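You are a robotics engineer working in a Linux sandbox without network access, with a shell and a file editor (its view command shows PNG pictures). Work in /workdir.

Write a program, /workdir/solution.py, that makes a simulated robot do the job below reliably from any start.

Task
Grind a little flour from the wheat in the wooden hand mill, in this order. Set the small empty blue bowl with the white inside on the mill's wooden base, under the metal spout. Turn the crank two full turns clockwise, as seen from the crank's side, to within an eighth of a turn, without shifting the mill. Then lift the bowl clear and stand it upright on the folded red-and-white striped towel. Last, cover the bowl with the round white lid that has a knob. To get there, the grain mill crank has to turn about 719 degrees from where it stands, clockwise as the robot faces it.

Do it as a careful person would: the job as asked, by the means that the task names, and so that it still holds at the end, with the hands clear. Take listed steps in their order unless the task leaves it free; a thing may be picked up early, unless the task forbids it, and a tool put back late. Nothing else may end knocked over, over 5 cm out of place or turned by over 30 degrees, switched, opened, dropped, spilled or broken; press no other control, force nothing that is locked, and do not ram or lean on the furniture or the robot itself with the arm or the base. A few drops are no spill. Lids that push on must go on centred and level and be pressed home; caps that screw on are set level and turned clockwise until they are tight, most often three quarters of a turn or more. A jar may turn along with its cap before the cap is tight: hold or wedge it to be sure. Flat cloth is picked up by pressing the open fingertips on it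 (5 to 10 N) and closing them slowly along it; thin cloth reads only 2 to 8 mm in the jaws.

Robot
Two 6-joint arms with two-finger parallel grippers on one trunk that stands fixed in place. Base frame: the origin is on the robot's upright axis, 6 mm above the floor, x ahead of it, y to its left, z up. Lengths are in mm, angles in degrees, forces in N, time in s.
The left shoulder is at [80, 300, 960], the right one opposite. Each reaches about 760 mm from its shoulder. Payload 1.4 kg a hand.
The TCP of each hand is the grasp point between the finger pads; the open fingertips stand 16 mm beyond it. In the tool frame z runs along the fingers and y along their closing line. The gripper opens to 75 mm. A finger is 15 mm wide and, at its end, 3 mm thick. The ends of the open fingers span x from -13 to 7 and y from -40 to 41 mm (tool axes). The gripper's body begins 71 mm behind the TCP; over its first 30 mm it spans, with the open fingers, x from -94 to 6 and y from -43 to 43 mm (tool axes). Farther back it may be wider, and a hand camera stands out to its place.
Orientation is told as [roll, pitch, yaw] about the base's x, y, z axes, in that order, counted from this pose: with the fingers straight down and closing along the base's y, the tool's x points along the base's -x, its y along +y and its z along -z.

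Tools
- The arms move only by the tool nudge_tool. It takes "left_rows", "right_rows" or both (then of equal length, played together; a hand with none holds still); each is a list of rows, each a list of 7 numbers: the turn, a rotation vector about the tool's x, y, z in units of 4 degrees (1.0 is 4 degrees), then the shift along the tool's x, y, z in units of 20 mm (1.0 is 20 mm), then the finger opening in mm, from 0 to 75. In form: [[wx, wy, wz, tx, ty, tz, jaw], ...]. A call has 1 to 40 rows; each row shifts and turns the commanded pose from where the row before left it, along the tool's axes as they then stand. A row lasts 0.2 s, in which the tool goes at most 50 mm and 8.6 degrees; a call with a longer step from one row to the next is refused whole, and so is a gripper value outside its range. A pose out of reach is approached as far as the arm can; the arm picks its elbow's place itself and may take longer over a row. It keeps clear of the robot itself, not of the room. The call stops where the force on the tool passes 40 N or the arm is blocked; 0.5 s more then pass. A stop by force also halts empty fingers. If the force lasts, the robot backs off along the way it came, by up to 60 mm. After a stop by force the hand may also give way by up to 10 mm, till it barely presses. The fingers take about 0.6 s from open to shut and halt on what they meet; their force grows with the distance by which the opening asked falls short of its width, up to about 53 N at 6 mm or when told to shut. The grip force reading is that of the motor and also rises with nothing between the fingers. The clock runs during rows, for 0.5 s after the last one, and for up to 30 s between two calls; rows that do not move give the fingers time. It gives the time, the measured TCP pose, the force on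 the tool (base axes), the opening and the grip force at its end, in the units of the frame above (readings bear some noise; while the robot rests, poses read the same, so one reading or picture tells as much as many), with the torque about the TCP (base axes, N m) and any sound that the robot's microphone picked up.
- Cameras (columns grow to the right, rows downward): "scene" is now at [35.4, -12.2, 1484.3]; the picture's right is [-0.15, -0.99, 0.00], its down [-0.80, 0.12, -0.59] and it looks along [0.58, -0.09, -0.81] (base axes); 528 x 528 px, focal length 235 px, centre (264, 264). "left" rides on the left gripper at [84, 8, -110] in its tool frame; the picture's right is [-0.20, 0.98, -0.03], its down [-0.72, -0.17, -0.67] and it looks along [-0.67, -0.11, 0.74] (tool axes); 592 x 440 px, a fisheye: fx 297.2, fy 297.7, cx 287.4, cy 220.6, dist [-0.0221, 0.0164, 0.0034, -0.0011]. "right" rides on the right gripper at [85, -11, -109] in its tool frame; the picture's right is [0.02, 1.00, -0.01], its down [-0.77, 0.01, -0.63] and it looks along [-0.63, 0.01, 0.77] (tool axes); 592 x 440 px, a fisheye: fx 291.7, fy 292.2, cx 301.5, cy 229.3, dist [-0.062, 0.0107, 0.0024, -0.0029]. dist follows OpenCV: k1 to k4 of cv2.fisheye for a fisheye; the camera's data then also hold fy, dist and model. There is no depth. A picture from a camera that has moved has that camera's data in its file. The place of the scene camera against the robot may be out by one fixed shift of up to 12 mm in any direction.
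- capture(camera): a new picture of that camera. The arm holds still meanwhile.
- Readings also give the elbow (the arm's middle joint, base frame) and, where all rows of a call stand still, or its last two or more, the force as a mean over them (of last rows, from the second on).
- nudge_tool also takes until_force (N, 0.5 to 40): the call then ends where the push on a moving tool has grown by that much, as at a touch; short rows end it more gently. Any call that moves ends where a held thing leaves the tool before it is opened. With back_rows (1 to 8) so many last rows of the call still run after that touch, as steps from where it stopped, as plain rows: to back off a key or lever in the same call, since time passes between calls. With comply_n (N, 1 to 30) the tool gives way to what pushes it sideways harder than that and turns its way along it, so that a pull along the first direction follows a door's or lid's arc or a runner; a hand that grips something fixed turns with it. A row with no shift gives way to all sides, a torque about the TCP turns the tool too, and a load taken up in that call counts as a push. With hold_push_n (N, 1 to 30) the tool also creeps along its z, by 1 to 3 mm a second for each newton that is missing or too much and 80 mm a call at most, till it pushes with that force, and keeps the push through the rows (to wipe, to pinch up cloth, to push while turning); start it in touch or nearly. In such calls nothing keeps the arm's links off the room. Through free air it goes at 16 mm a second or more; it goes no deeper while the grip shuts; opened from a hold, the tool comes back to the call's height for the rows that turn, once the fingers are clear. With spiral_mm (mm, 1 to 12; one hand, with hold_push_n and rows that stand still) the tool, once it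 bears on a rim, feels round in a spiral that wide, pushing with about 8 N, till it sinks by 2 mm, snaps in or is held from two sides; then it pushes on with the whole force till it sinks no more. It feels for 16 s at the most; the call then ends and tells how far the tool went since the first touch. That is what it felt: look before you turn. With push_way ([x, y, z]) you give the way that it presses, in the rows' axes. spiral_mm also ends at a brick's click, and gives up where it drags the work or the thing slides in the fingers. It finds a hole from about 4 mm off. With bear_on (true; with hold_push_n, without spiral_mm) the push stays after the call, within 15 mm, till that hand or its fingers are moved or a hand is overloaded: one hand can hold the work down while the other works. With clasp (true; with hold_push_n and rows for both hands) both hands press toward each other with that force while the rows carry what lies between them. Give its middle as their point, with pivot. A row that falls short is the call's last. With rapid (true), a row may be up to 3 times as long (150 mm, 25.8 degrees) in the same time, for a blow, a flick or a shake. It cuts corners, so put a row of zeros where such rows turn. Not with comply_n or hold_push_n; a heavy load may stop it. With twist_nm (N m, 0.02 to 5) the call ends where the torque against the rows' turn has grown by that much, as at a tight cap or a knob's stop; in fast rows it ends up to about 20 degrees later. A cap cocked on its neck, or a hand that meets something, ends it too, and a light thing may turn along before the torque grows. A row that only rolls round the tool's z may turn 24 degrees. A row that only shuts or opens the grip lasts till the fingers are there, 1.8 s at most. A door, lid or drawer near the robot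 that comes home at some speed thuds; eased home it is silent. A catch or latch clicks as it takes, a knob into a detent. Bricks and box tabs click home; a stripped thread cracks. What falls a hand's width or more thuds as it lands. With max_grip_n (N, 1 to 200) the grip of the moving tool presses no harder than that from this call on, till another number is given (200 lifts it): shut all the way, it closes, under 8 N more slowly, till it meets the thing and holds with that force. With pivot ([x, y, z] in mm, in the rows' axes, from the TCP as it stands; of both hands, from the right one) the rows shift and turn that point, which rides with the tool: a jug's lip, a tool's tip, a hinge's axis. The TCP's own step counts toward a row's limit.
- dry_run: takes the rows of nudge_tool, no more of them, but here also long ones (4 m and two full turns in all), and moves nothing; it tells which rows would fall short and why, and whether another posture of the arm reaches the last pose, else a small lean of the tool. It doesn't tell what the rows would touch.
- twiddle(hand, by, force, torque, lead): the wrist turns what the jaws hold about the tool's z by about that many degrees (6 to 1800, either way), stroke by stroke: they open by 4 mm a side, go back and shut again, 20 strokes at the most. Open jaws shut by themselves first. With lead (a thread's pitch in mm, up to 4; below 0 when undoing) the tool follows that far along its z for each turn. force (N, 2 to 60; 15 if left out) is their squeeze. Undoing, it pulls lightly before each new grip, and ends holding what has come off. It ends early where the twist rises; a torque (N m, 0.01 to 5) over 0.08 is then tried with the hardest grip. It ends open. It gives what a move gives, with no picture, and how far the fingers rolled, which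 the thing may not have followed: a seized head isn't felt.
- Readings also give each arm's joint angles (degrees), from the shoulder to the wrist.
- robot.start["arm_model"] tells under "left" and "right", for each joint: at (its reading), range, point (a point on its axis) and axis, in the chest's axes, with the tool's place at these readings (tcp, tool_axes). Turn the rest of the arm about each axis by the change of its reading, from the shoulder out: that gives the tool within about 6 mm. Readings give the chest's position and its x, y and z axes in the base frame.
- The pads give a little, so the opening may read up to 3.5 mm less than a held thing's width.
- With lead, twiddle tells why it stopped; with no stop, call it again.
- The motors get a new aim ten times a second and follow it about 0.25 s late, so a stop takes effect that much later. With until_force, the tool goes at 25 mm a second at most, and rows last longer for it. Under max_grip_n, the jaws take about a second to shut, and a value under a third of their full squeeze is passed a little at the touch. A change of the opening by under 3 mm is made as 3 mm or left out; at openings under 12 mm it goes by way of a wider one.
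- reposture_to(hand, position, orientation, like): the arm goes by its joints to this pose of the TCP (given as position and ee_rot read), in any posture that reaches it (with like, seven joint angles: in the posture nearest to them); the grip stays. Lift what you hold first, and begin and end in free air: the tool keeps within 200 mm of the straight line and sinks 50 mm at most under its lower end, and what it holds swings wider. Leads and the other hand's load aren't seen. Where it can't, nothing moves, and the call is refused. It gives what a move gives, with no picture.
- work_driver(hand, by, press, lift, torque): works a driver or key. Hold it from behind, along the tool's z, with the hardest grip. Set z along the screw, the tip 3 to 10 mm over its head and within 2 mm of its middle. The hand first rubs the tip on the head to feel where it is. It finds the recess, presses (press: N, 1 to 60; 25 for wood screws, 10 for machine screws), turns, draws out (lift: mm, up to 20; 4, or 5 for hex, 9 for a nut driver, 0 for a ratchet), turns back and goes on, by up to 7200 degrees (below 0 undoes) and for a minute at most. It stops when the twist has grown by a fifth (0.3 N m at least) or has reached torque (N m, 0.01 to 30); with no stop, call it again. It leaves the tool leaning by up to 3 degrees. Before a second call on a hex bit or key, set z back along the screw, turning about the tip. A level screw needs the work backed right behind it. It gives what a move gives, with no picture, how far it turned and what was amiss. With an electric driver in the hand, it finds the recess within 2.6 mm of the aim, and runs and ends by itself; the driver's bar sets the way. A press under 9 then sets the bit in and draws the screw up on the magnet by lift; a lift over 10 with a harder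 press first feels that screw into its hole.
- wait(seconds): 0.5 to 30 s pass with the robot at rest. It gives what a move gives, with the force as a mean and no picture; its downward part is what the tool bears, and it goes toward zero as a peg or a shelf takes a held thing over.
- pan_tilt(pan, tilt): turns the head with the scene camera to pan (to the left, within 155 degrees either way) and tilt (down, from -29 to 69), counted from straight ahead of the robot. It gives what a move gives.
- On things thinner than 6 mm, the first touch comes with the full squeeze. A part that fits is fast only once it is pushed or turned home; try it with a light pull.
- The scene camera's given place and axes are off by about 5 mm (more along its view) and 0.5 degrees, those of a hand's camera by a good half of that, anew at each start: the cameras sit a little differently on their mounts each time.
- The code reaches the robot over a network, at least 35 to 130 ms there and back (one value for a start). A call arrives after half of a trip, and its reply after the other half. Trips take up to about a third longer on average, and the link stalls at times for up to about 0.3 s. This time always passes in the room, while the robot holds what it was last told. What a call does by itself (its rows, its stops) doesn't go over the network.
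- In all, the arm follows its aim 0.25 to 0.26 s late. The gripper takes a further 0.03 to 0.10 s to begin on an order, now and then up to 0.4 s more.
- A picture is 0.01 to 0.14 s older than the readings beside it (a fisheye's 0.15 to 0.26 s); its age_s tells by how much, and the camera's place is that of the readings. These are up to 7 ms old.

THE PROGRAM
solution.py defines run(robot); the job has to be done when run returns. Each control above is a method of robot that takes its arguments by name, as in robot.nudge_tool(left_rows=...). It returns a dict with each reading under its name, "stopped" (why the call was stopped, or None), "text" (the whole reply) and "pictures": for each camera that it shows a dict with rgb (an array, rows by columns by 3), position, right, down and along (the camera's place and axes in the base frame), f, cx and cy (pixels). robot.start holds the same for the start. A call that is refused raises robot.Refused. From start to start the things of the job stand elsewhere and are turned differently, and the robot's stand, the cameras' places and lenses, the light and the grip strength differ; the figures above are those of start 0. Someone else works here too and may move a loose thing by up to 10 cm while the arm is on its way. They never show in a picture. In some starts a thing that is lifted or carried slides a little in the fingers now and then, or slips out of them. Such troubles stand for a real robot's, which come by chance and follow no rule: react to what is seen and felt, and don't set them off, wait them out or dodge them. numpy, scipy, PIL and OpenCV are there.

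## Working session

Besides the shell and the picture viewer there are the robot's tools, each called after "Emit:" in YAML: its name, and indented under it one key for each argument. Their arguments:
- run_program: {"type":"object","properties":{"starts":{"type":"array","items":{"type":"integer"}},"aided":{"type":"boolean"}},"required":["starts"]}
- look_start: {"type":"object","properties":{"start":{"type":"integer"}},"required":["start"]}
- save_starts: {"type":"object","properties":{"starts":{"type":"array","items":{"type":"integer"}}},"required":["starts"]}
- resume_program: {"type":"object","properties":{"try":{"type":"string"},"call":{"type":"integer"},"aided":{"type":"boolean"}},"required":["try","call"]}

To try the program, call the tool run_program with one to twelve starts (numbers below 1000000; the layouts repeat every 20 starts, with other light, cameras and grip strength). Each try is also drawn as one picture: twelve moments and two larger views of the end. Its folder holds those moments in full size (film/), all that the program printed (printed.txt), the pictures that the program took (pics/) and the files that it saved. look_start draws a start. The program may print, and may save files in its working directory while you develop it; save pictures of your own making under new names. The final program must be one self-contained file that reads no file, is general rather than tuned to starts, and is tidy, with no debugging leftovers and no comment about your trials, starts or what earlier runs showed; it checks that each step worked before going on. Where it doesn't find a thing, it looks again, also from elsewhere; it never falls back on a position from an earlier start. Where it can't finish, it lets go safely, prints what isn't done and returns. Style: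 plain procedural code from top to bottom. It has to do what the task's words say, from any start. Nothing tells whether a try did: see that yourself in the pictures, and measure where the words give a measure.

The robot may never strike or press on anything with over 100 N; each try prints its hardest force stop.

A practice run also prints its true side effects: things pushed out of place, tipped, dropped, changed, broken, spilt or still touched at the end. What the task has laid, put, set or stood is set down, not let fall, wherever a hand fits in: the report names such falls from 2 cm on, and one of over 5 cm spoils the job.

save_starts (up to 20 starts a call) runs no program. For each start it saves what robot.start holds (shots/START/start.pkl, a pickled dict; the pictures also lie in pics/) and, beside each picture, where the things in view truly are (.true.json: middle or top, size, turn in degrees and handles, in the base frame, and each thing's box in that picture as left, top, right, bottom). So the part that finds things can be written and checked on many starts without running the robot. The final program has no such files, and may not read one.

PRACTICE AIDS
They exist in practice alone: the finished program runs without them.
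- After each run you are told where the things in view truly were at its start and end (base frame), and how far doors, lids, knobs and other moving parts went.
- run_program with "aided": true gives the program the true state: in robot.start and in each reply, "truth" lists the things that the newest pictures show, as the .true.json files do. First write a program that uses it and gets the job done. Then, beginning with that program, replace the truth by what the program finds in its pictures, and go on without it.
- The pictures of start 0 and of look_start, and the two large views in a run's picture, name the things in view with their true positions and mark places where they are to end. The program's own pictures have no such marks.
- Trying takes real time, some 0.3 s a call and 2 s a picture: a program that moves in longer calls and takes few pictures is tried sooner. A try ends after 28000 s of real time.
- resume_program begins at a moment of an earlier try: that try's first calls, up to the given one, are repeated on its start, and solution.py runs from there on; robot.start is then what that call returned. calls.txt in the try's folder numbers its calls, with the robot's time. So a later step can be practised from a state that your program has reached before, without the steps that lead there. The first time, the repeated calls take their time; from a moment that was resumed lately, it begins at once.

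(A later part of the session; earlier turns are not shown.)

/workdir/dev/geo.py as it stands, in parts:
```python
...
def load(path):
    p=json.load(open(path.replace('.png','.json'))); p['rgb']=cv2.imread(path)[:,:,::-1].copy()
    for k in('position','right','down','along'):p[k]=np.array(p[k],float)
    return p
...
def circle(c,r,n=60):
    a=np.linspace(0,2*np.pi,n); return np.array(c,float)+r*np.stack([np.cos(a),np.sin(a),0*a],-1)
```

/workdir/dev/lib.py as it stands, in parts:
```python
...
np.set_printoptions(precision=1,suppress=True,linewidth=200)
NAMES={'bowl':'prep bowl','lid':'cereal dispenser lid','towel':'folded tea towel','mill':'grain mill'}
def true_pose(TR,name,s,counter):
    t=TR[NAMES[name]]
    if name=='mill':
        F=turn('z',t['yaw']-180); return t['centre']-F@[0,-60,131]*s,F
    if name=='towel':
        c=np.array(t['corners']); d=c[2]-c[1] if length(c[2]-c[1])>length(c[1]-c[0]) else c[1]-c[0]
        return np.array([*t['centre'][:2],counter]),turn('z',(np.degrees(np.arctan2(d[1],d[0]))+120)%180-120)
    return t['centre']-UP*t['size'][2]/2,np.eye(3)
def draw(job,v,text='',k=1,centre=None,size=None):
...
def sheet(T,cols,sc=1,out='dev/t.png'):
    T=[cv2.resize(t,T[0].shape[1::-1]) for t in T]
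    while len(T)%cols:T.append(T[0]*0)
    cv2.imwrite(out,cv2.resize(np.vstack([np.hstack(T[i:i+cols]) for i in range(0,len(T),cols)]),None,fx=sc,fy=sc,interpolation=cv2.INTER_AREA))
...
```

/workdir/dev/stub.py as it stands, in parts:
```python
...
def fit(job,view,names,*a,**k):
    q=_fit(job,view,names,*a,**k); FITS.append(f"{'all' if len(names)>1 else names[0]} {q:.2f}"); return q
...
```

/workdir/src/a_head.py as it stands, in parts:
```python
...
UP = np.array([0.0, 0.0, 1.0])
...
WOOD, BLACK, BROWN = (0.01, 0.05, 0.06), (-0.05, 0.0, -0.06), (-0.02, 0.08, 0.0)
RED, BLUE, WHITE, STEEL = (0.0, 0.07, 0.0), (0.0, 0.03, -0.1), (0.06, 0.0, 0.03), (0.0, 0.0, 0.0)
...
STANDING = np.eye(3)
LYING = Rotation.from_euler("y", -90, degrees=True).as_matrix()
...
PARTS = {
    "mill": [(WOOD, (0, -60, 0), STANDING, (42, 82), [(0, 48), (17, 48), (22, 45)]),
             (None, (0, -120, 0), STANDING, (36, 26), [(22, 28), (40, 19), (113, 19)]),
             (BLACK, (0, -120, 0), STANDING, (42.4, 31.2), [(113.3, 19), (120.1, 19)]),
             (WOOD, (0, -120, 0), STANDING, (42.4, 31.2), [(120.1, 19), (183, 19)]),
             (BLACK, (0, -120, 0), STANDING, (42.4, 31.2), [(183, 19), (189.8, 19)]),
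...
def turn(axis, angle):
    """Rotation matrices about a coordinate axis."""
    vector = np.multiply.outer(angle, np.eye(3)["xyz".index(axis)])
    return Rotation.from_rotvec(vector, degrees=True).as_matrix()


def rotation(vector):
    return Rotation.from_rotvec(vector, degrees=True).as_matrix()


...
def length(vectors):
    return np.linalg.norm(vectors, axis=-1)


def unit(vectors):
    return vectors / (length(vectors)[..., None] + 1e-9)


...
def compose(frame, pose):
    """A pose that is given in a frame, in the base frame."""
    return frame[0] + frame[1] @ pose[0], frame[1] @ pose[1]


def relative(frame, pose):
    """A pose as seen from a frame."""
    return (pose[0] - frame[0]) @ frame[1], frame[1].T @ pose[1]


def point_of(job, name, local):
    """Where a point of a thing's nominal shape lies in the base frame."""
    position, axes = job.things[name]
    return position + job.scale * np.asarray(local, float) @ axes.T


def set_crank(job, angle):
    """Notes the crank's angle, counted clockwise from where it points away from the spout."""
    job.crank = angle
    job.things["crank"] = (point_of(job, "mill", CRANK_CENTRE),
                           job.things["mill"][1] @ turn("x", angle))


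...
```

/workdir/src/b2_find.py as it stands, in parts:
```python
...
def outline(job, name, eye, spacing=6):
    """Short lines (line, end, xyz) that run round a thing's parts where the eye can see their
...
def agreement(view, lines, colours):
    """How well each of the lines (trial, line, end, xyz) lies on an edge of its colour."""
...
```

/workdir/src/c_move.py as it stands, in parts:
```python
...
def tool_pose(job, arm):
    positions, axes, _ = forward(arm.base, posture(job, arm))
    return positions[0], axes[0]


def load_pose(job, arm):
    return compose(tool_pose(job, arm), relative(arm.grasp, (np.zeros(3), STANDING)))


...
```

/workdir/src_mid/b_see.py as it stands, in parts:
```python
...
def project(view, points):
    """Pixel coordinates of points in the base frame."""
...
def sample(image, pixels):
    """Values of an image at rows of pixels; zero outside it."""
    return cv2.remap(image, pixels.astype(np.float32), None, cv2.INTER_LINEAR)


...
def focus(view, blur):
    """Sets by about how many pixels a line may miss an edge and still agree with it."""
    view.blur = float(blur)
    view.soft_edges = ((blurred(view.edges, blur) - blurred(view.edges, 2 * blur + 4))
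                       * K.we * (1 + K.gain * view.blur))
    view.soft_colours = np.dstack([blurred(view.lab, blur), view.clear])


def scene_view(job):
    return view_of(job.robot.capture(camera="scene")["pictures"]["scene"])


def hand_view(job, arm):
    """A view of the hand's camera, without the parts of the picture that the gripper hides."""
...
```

```bash
cd /workdir && cat >> dev/lib.py <<'EOF'

import copy
def load_log(run):
    return pickle.load(open(glob.glob(f'runs/{run}')[0]+'/log.pkl','rb'))
def revive(l,key='job',seed=0):
    job=SimpleNamespace(**copy.deepcopy(l[key])); job.random=np.random.default_rng(seed)
    job.robot=SimpleNamespace(wait=lambda **k:job.reply,capture=lambda camera:{'pictures':{camera:l['picture']}})
    arm=next((a for a in job.arms if a.name==l.get('arm')),None)
    return job,arm
def view_for(job,arm): return hand_view(job,arm) if arm else scene_view(job)
EOF
cat > dev/show.py <<'EOF'
exec(open('dev/lib.py').read())
T=[]
for a in sys.argv[3:]:
    run,ids=a.split(':'); L,C=load_log(run)
    for i in ids.split(','):
        job,arm=revive(L[int(i)],'after'); v=view_for(job,arm)
        T.append(draw(job,v,f'{run} {i}') if arm else draw(job,v,f'{run} {i}',3,point_of(job,'mill',[0,80,60]),(592,440)))
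sheet(T,int(sys.argv[1]),float(sys.argv[2]))
EOF
python dev/show.py 3 1 009_start1:24,25,26 009_start12:25,26,27 009_start19:24,25,8
```

```text
(no output)
```

View /workdir/dev/t.png

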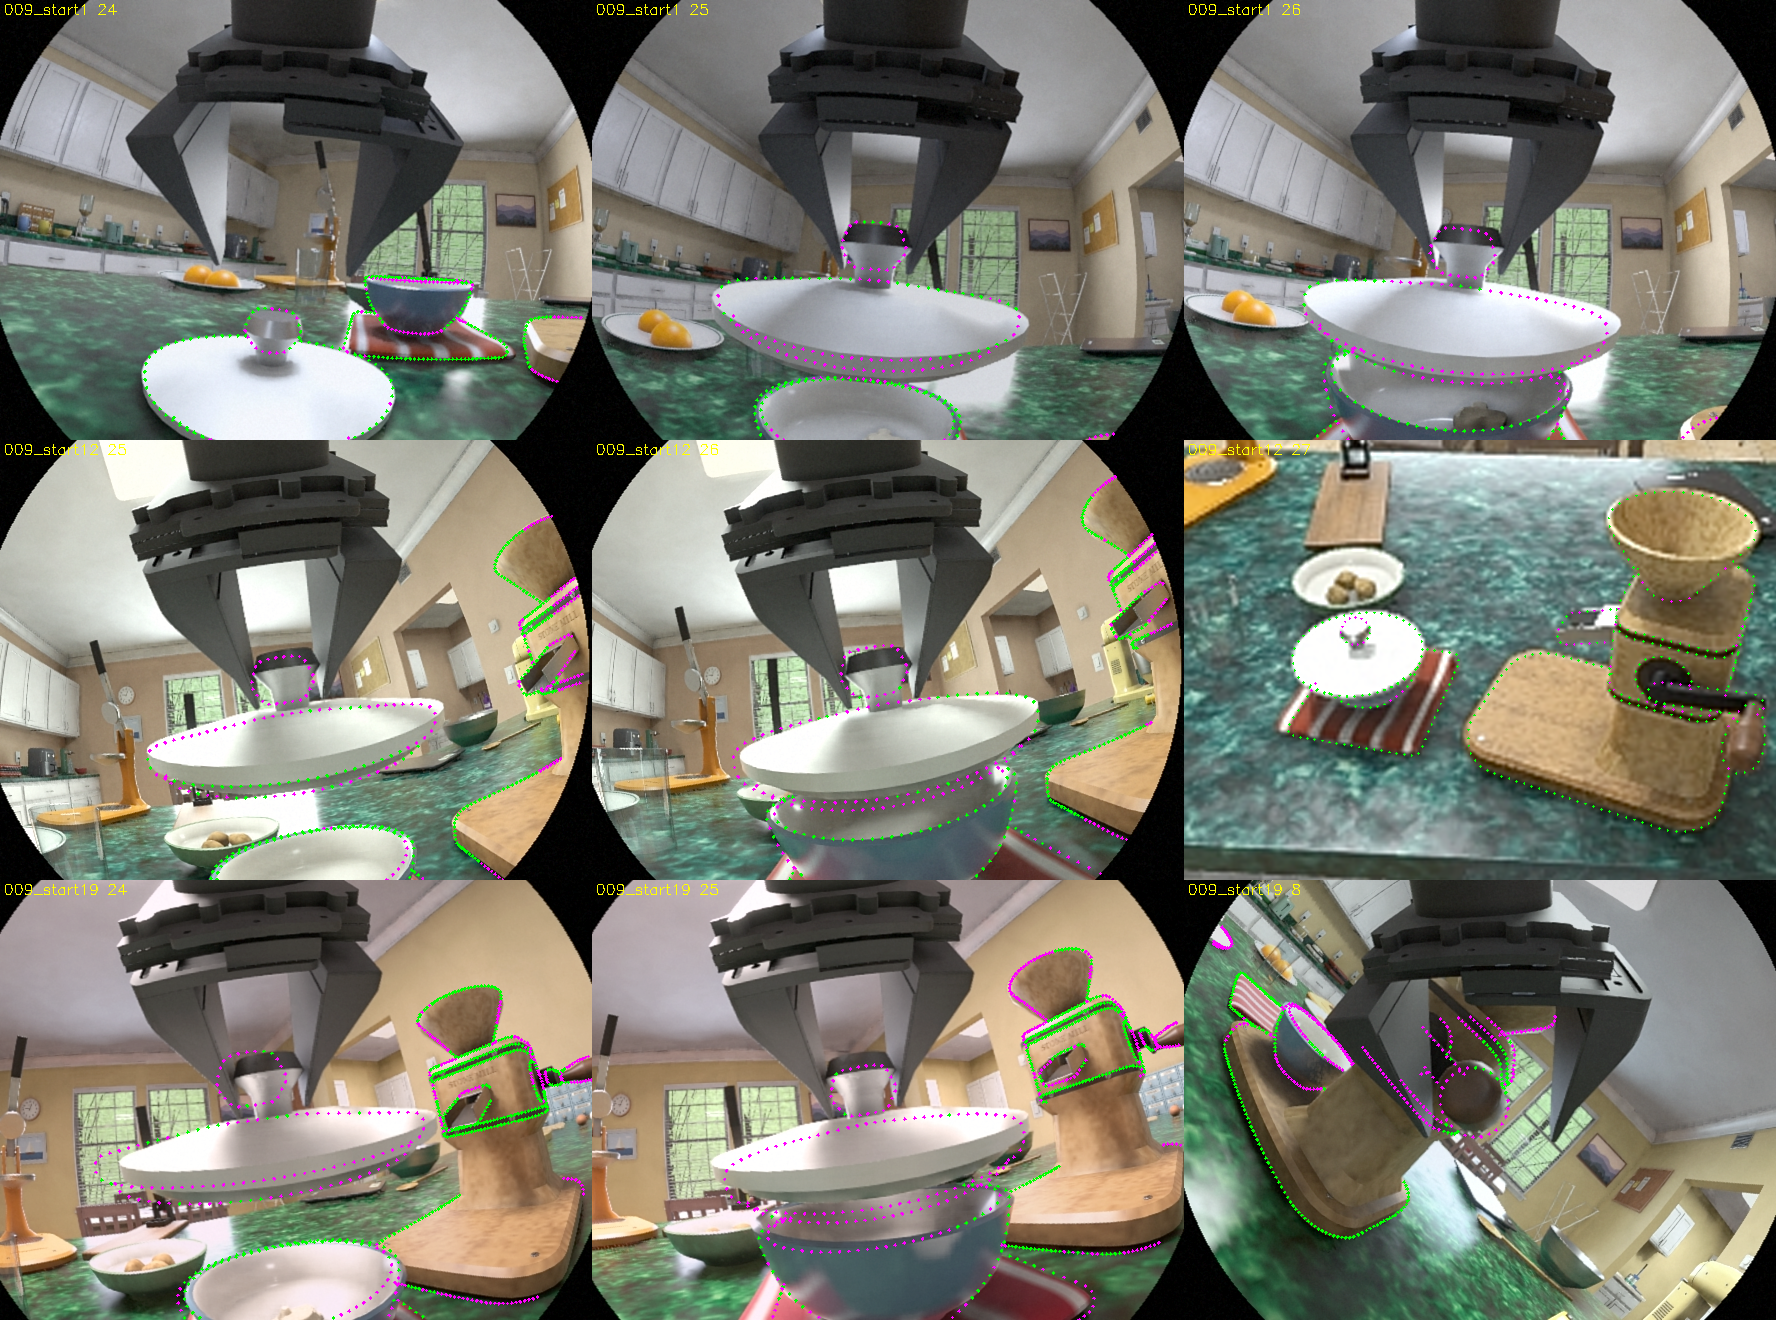

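```bash
cd /workdir && sed -i 's/v=view_for(job,arm)$/v=view_for(job,arm)\n        if arm and arm.load: job.things[arm.load]=load_pose(job,arm)/' dev/show.py && cat > dev/show2.py <<'EOF'
exec(open('dev/lib.py').read())
T=[]
for a in sys.argv[1:]:
    run,ids=a.split(':'); L,C=load_log(run)
    for i in ids.split(','):
        job,arm=revive(L[int(i)],'after'); v=view_for(job,arm)
        if arm.load: job.things[arm.load]=load_pose(job,arm)
        T.append(draw(job,v,f'{run} {i}',2,point_of(job,arm.load or L[int(i)]['target'],[0,0,0]),(800,440)))
        t=L[int(i)]['truth']; print(run,i,job.scale,[(n,t[NAMES[n]]['size']) for n in NAMES])
sheet(T,2)
EOF
python dev/show2.py 009_start1:25,26 009_start12:25,26 009_start19:25 009_start0:25
```

```text
Traceback (most recent call last):
  File "/workdir/dev/show2.py", line 9, in <module>
    t=L[int(i)]['truth']; print(run,i,job.scale,[(n,t[NAMES[n]]['size']) for n in NAMES])
                                                    ~~~~~~~~~~~^^^^^^^^
KeyError: 'size'
```

View /workdir/dev/t.png

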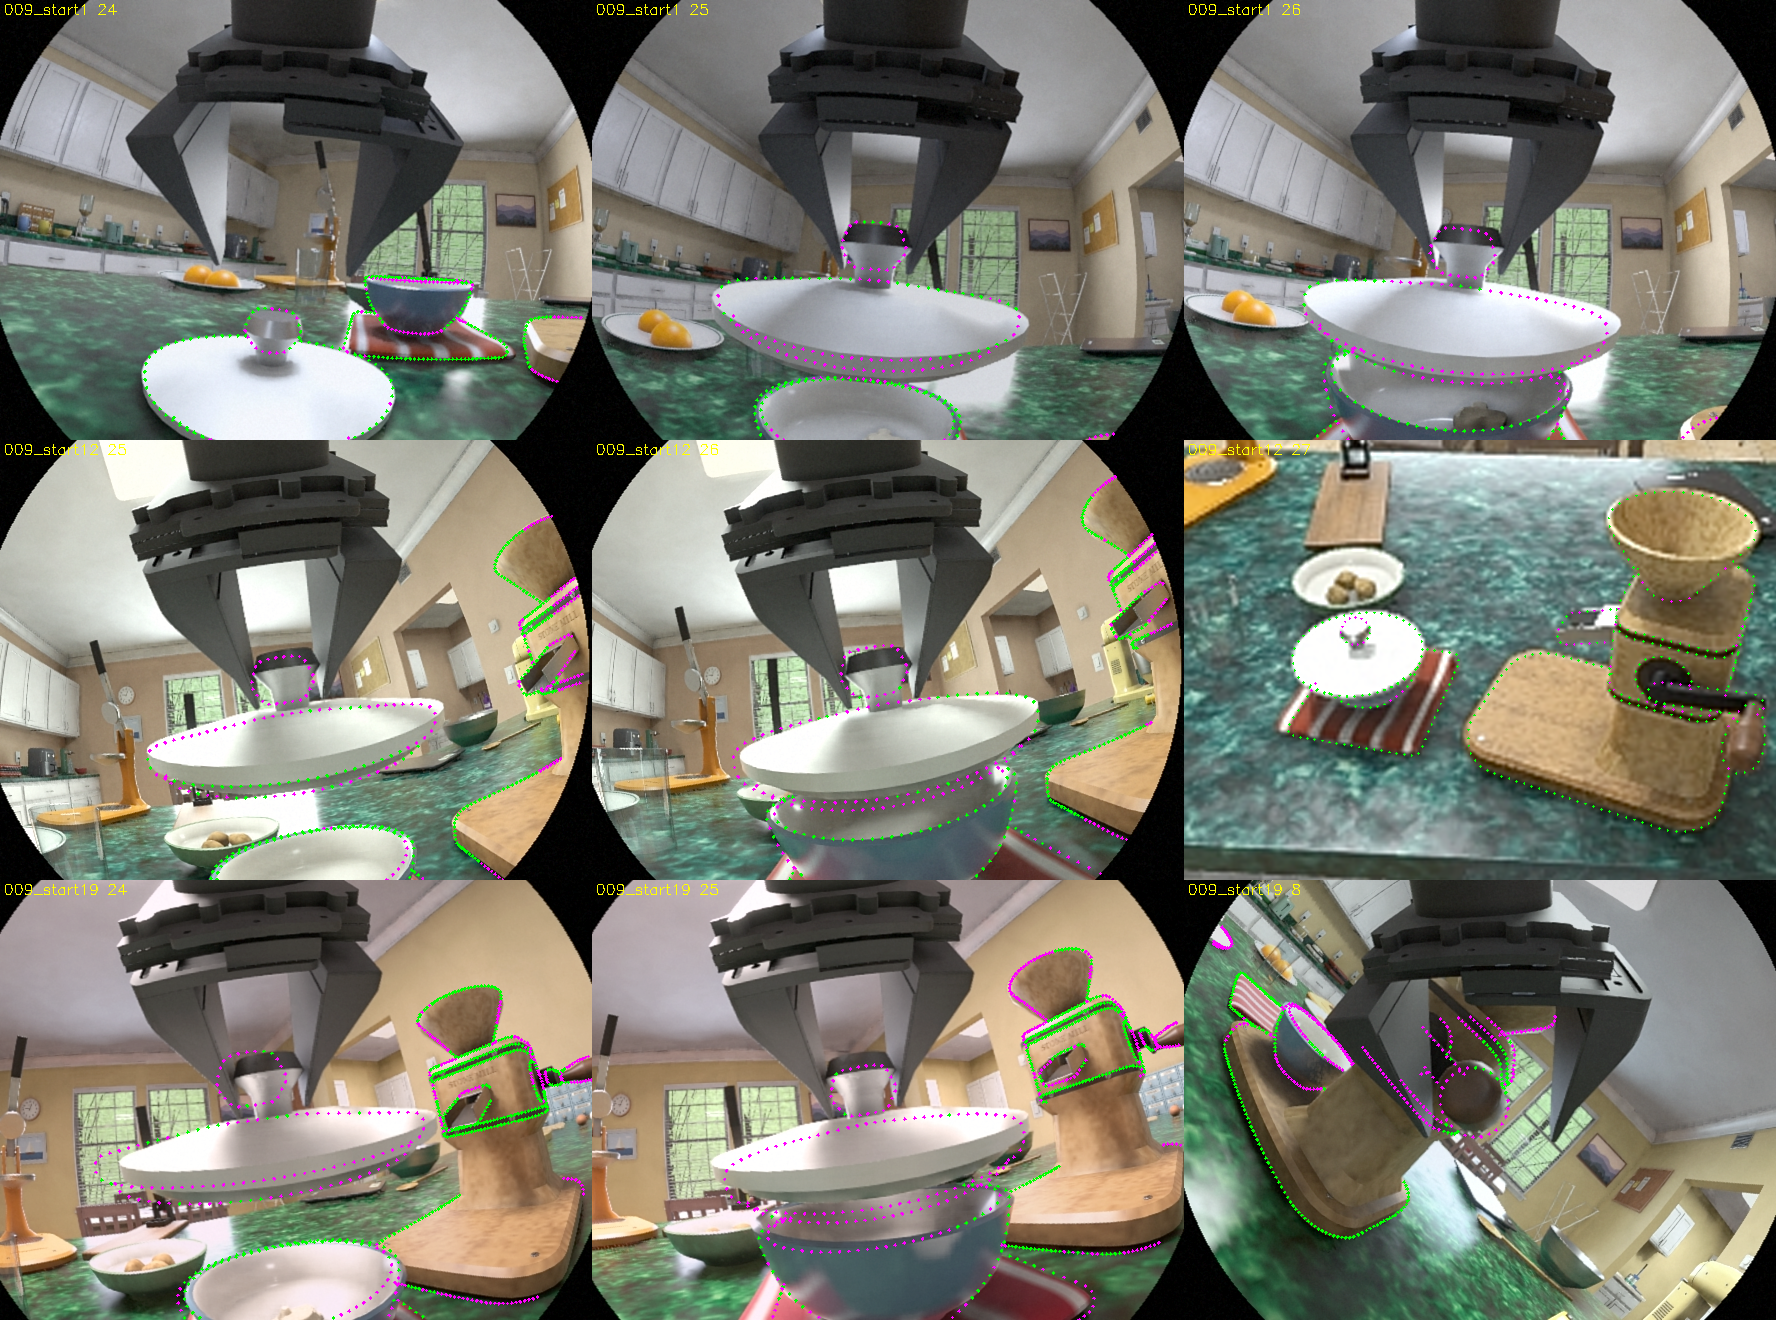

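```bash
cd /workdir && sed -i "s/\['size'\]) for n in NAMES/.get('size')) for n in NAMES/; s/sheet(T,2)/sheet(T,2,.8,'dev\/t.jpg')/" dev/show2.py && python dev/show2.py 009_start1:25,26 009_start12:25,26 009_start19:25 009_start0:25
```

```text
009_start1 25 1.052654800759753 [('bowl', [120.0, 114.0, 53.0]), ('lid', [139.0, 139.0, 46.0]), ('towel', None), ('mill', [187.0, 270.0, 272.0])]
009_start1 26 1.052654800759753 [('bowl', [120.0, 114.0, 53.0]), ('lid', [139.0, 139.0, 46.0]), ('towel', None), ('mill', [187.0, 270.0, 272.0])]
009_start12 25 1.0307874106027322 [('bowl', [119.0, 113.0, 52.0]), ('lid', [137.0, 137.0, 45.0]), ('towel', None), ('mill', [185.0, 267.0, 269.0])]
009_start12 26 1.0307874106027322 [('bowl', [119.0, 113.0, 52.0]), ('lid', [137.0, 137.0, 45.0]), ('towel', None), ('mill', [185.0, 267.0, 269.0])]
009_start19 25 1.0891934025380758 [('bowl', [125.0, 118.0, 55.0]), ('lid', [144.0, 144.0, 47.0]), ('towel', None), ('mill', [193.0, 279.0, 282.0])]
009_start0 25 0.9265282423102416 [('bowl', [107.0, 102.0, 47.0]), ('lid', [123.0, 123.0, 41.0]), ('towel', None), ('mill', [166.0, 239.0, 242.0])]
```

View /workdir/dev/t.jpg

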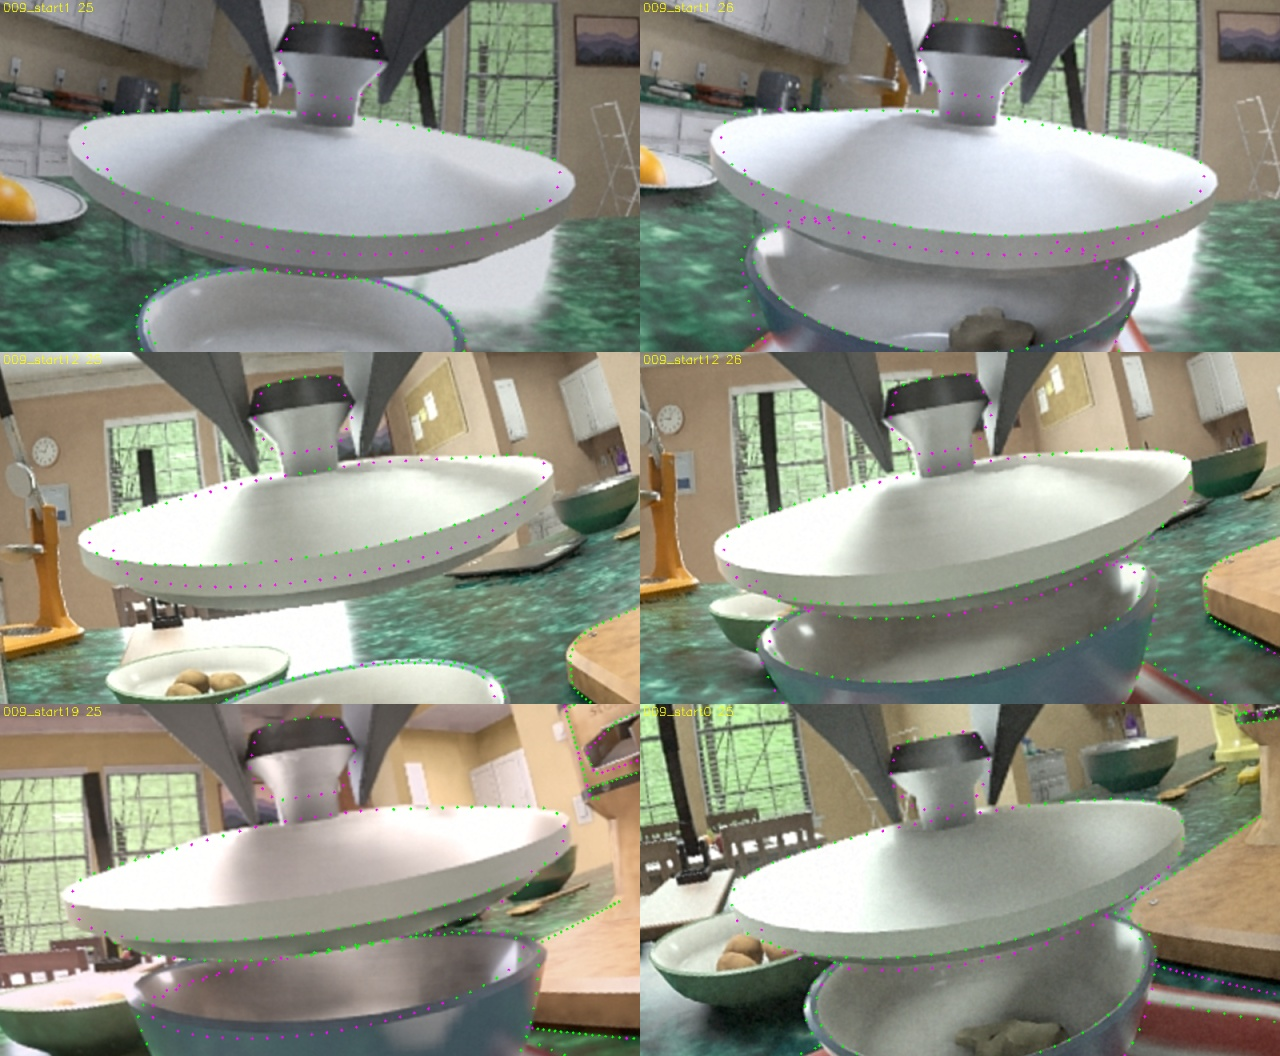

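```bash
cd /workdir && cat > dev/top.py <<'EOF'
exec(open('dev/lib.py').read())
T=[]
for run,ids in(('009_start0',[1,17,24]),('009_start1',[1,17,3]),('009_start12',[1,17,3]),('009_start19',[1,17,3])):
    L,C=load_log(run)
    for i in ids:
        job,arm=revive(L[i],'after'); v=view_for(job,arm)
        if arm.load: job.things[arm.load]=load_pose(job,arm)
        g=np.linspace(75,-75,300); P=np.stack([*np.meshgrid(g,g,indexing='ij'),np.full((300,300),49.5)],-1)
        im=sample(L[i]['picture']['rgb'][:,:,::-1].copy(),project(v,point_of(job,'bowl',P)))
        for a in range(0,360,10): cv2.circle(im,(int(150+115.2*np.cos(np.radians(a))),int(150+115.2*np.sin(np.radians(a)))),1,(0,0,255),-1)
        cv2.putText(im,f"{run} {i} yaw {L[i]['truth']['prep bowl'].get('yaw')}",(3,12),0,.45,(0,255,255),1); T.append(im)
print(L[i]['truth']['prep bowl'],L[i]['truth']['folded tea towel'],L[i]['truth']['cereal dispenser lid'])
sheet(T,4,1,'dev/t.jpg')
EOF
python dev/top.py
```

```text
{'name': 'prep bowl', 'centre': [616.0, -79.0, 1060.0], 'size': [125.0, 118.0, 55.0], 'yaw': 62.0, 'tilt': 6, 'foot_top_z': [1024.0, 1096.0]} {'name': 'folded tea towel', 'centre': [682.0, 82.0, 996.0], 'corners': [[579.0, 26.0, 999.0], [749.0, -14.0, 999.0], [785.0, 137.0, 999.0], [615.0, 178.0, 999.0]], 'top_z': 1005.0} {'name': 'cereal dispenser lid', 'centre': [523.0, 305.0, 1011.0], 'size': [144.0, 144.0, 47.0], 'yaw': -9.0, 'tilt': 0, 'foot_top_z': [987.0, 1034.0], 'handles': [[523.0, 305.0, 1026.0]]}
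```

View /workdir/dev/t.jpg

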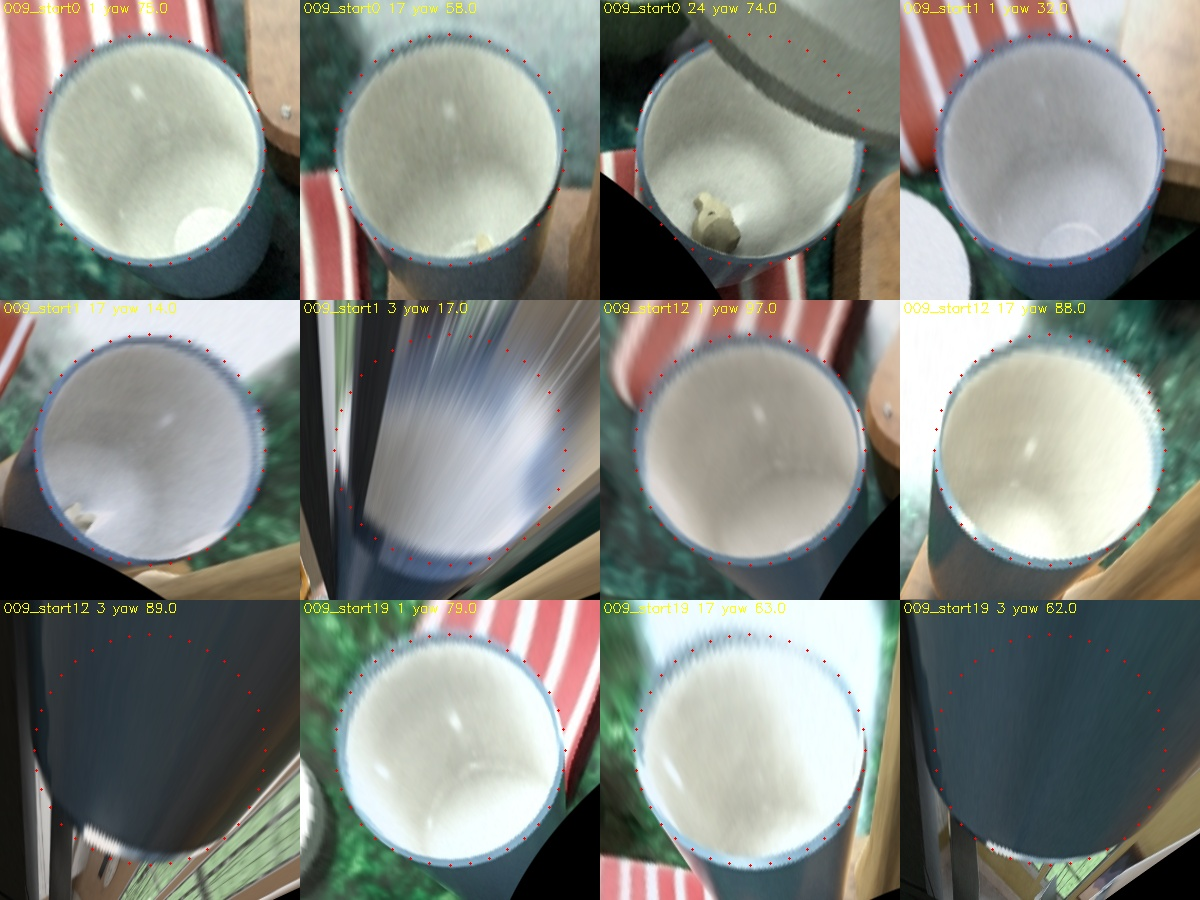

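```bash
cd /workdir && cat > dev/bundle.py <<'EOF'
exec(open('dev/lib.py').read())
P=dict(tx=42,ty=82,t0=46,t1h=4,t1=48,t2h=17,t3h=22,t3=45,bx=42.4,by=31.2,br=19,b0=113.3,b1=120.1,b2=183,b3=189.8,b4=198,hy=-105,h0=200,hr0=21,h1=262,hr1=59.2,ax=61.4,ar=23.8,
 sy=-11,sz=128,sw=16.5,sh=7,sa=69,c0=-37,cr0=7,cr1=13,cr2=14.5,cr3=13,c4=28,cr4=7,a0=-47,a1=-39,arad=8,
 wx=75,wy=66,w0=3,w1=9,w2=14,wr=2,o0=31,o1=40,o2=48,o3=53,o4=55.5,o5=56.6,oh=49.5,oi=53.4,l0=5.5,lr=66.7,l1=11,l2=17,ls=61,k0=24,kr0=9.5,k1=33,kr1=15.5,k2=44,kr2=11.5)
def parts(P):
    p=SimpleNamespace(**P); S=STANDING; B=lambda c,a,b:(c,(0,-120,0),S,(p.bx,p.by),[(a,p.br),(b,p.br)]); R=lambda c,*pr:(c,(0,0,0),S,(0,0),list(pr))
    return {'mill':[(WOOD,(0,-60,0),S,(p.tx,p.ty),[(0,p.t0),(p.t1h,p.t1),(p.t2h,p.t1),(p.t3h,p.t3)]),PARTS['mill'][1],B(BLACK,p.b0,p.b1),B(WOOD,p.b1,p.b2),B(BLACK,p.b2,p.b3),B(WOOD,p.b3,p.b4),
      (WOOD,(0,p.hy,0),S,(0,0),[(p.h0,p.hr0),(p.h1,p.hr1)]),(BLACK,(0,-120,149),LYING,(0,0),[(p.ax,p.ar),(p.ax+2.6,p.ar)]),(STEEL,(0,p.sy,p.sz),turn('x',p.sa),(p.sw,p.sh),[(0,.5),(66,.5)])],
     'crank':[(BROWN,(0,-75,0),LYING,(0,0),[(p.c0,p.cr0),(-14,p.cr1),(4,p.cr2),(18,p.cr3),(p.c4,p.cr4)]),(BLACK,(0,-37.5,0),LYING,(0,37.5),[(p.a0,p.arad),(p.a1,p.arad)])],
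     'towel':[(RED,(0,0,0),S,(p.wx,p.wy),[(p.w0,6),(p.w1,6),(p.w2,p.wr)])],
     'bowl':[R(BLUE,(0,p.o0),(10,p.o1),(20,p.o2),(30,p.o3),(40,p.o4),(p.oh,p.o5)),R(WHITE,(p.oh,p.oi))],
     'lid':[R(WHITE,(p.l0,p.lr),(p.l1,p.lr),(p.l2,20)),R(WHITE,(p.l1,p.lr),(p.l2,20)),R(STEEL,(0,p.ls),(p.l0,p.ls)),R(STEEL,(p.k0,p.kr0),(p.k1,p.kr1)),R(STEEL,(p.k1,p.kr1),(p.k2,p.kr2))]}
AR=turn('z',np.arange(5,360,10))[:,:,0]
def dist(job,v,name,part,px):
    _,o,ax,core,prof=part
    u=project(v,point_of(job,name,o+np.vstack([AR*r+np.sign(AR)*[*core,0]+h*UP for h,r in prof])@ax.T))
    rays=point_of(job,name,o+np.vstack([AR*r+np.sign(AR)*[*core,0]+h*UP for h,r in prof])@ax.T)-v.eye
    sight=rays.mean(0); right=np.cross(sight,UP); pl=rays@np.transpose([right,np.cross(unit(sight),right)])/(rays@sight)[:,None]
    c=rays[cv2.convexHull(pl.astype(np.float32),returnPoints=False)[:,0]]; n=unit(np.cross(c,np.roll(c,-1,0))); n*=-np.sign(n@sight)[:,None]
    return (px@n.T).max(1)*v.focal[0]
def targets(job,v,name,part,rng):
    keep=PARTS[name]; PARTS['x']=[part]; j=SimpleNamespace(things={**job.things,'x':job.things[name]},scale=job.scale); L,C=outline(j,'x',v.eye,5); del PARTS['x']
    if not len(L): return np.zeros((0,3))
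    m=L.mean(1)-v.eye; n=unit(np.cross(L[:,1]-L[:,0],m))*length(m)[:,None]/v.focal[0]; o=np.arange(-rng,rng+.1,.25)
    a=agreement(v,L[None]+o[:,None,None,None]*n[None,:,None],C*.5); k=a.argmax(0); ok=(a.max(0)>.45)&(k>0)&(k<len(o)-1)
    return unit(m+o[k,None]*n)[ok]
PARTS.update(parts(P)); V=[]
for run in sys.argv[1:]:
    L,C=load_log(run)
    for l in L:
        if l['kind']!='look' or not l['ok'] or any(n not in l['truth'] for n in NAMES.values()): continue
        job,arm=revive(l,'after'); v=view_for(job,arm); T=l['truth']; t=T['grain mill']
        if arm.load: job.things[arm.load]=load_pose(job,arm)
        s=sum(t['size'])/702; tg='mill' if l['target']=='crank' else l['target']; z=t['foot_top_z'][0]
        d=true_pose(T,tg,s,z)[0]-job.things[tg][0]; v.eye=v.eye+d; job.scale=s
        for n in NAMES:
            job.things[n]=(job.things[n][0]+d,job.things[n][1]) if n==arm.load else true_pose(T,n,s,z)
        c=T['grain mill crank']; F=turn('z',np.degrees(np.arctan2(c['axis'][1],c['axis'][0]))); job.things['mill']=t['centre']-F@[0,-60,131]*s,F
        set_crank(job,c['now']); tool=tool_pose(job,arm); known=dict(job.things)
        if arm.load: fit(job,v,[arm.load],(4,4,4),(3,3,3),tool); held=relative((v.eye,v.axes),job.things[arm.load])
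        q=fit(job,v,[tg]+[n for n in known if n not in(tg,arm.load)],(5,5,5),(1,1,1),tool)
        v.eye,v.axes=compose(known[tg],relative(job.things[tg],(v.eye,v.axes))); job.things=known
        if arm.load: job.things[arm.load]=compose((v.eye,v.axes),held)
        focus(v,.8); del v.lab,v.edges,v.clear; v.soft_edges=v.soft_edges.astype(np.float16); v.soft_colours=v.soft_colours.astype(np.float16)
        if q>.45: V.append((job,v,arm.load,np.array(T[NAMES[arm.load]]['centre']) if arm.load else None))
print(len(V),'views'); P0=np.array(list(P.values()),float)
for it,rng in enumerate((4,3,2.5,2)):
    base=parts(P); PARTS.update(base); var=[parts({**P,k:P[k]+.1}) for k in P]; keys=[(n,i) for n in base for i,p in enumerate(base[n]) if p[0] is not None]
    dep={key:[j for j,w in enumerate(var) if str(w[key[0]][key[1]][1::2])+str(w[key[0]][key[1]][4])!=str(base[key[0]][key[1]][1::2])+str(base[key[0]][key[1]][4]) or not np.array_equal(w[key[0]][key[1]][2],base[key[0]][key[1]][2])] for key in keys}
    H=np.eye(len(P))*2.; g=2.*(np.array(list(P.values()))-P0); S=[]; rms=[]
    for job,v,held,hc in V:
        w=SimpleNamespace(**vars(v)); w.soft_edges=v.soft_edges.astype(np.float32); w.soft_colours=v.soft_colours.astype(np.float32)
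        rs,Js,Jp=[],[],[]
        for n,i in keys:
            px=targets(job,w,n,base[n][i],rng)
            if not len(px): continue
            r=dist(job,v,n,base[n][i],px); a=np.zeros((len(r),len(P))); b=np.zeros((len(r),12))
            for j in dep[n,i]: a[:,j]=(dist(job,v,n,var[j][n][i],px)-r)*10
            p,A=job.things[n]; piv=p if n==held else v.eye
            for j,m in enumerate(np.eye(6)*.02):
                j2=SimpleNamespace(scale=job.scale,things={n:compose((piv+m[:3],rotation(m[3:])),(p-piv,A))}); b[:,j+6*(n==held)]=(dist(j2,v,n,base[n][i],px)-r)*50
            wt=1/np.sqrt(1+r**2); rs.append(r*wt); Js.append(a*wt[:,None]); Jp.append(b*wt[:,None]); rms+=list(r)
        if held:
            rs.append(2*(point_of(job,held,[0,0,{'bowl':25.3,'lid':22}[held]])-hc)); Js.append(np.zeros((3,len(P)))); Jp.append(2*np.eye(12)[6:9])
        r,a,b=np.concatenate(rs),np.vstack(Js),np.vstack(Jp); M=np.linalg.inv(b.T@b+np.diag([.1]*6+[.1]*3+[3]*3))@b.T
        H+=a.T@a-(a.T@b)@(M@a); g+=a.T@r-(a.T@b)@(M@r); S.append((M@r,M@a))
    dx=-np.linalg.solve(H,g); P={k:P[k]+d for k,d in zip(P,dx)}
    for (job,v,held,hc),(m0,m1) in zip(V,S):
        m=-(m0+m1@dx); v.eye=v.eye-m[:3]; Rr=rotation(-m[3:6]); v.axes=Rr@v.axes
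        if held: p,A=job.things[held]; job.things[held]=v.eye+Rr@(p+m[6:9]-v.eye-m[:3]),Rr@rotation(m[9:])@A
    print(it,len(rms),np.std(rms).round(2),flush=True)
print({k:round(float(x),1) for k,x in P.items()})
EOF
time OMP_NUM_THREADS=1 python dev/bundle.py 009_start0 009_start1 009_start12 009_start19
```

```text
90 views
0 25826 1.36
1 25316 0.97
2 24873 0.81
3 24115 0.67
{'tx': 45.7, 'ty': 85.9, 't0': 39.0, 't1h': 4.8, 't1': 44.8, 't2h': 18.4, 't3h': 23.4, 't3': 41.0, 'bx': 43.2, 'by': 28.6, 'br': 21.0, 'b0': 113.1, 'b1': 120.0, 'b2': 183.5, 'b3': 190.6, 'b4': 197.7, 'hy': -105.1, 'h0': 199.9, 'hr0': 22.0, 'h1': 260.6, 'hr1': 60.5, 'ax': 63.1, 'ar': 23.7, 'sy': -10.7, 'sz': 128.6, 'sw': 16.3, 'sh': 7.4, 'sa': 69.4, 'c0': -37.3, 'cr0': 6.6, 'cr1': 12.2, 'cr2': 13.0, 'cr3': 12.6, 'c4': 27.9, 'cr4': 7.4, 'a0': -44.1, 'a1': -39.3, 'arad': 8.2, 'wx': 74.2, 'wy': 68.0, 'w0': 3.8, 'w1': 9.3, 'w2': 11.5, 'wr': 4.6, 'o0': 29.0, 'o1': 38.7, 'o2': 48.3, 'o3': 52.4, 'o4': 55.5, 'o5': 58.1, 'oh': 49.9, 'oi': 54.5, 'l0': 5.7, 'lr': 67.4, 'l1': 10.8, 'l2': 19.4, 'ls': 60.7, 'k0': 25.4, 'kr0': 7.7, 'k1': 35.7, 'kr1': 15.6, 'k2': 44.0, 'kr2': 12.5}
real	3m23.190s
user	3m1.922s
sys	0m15.910s
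```

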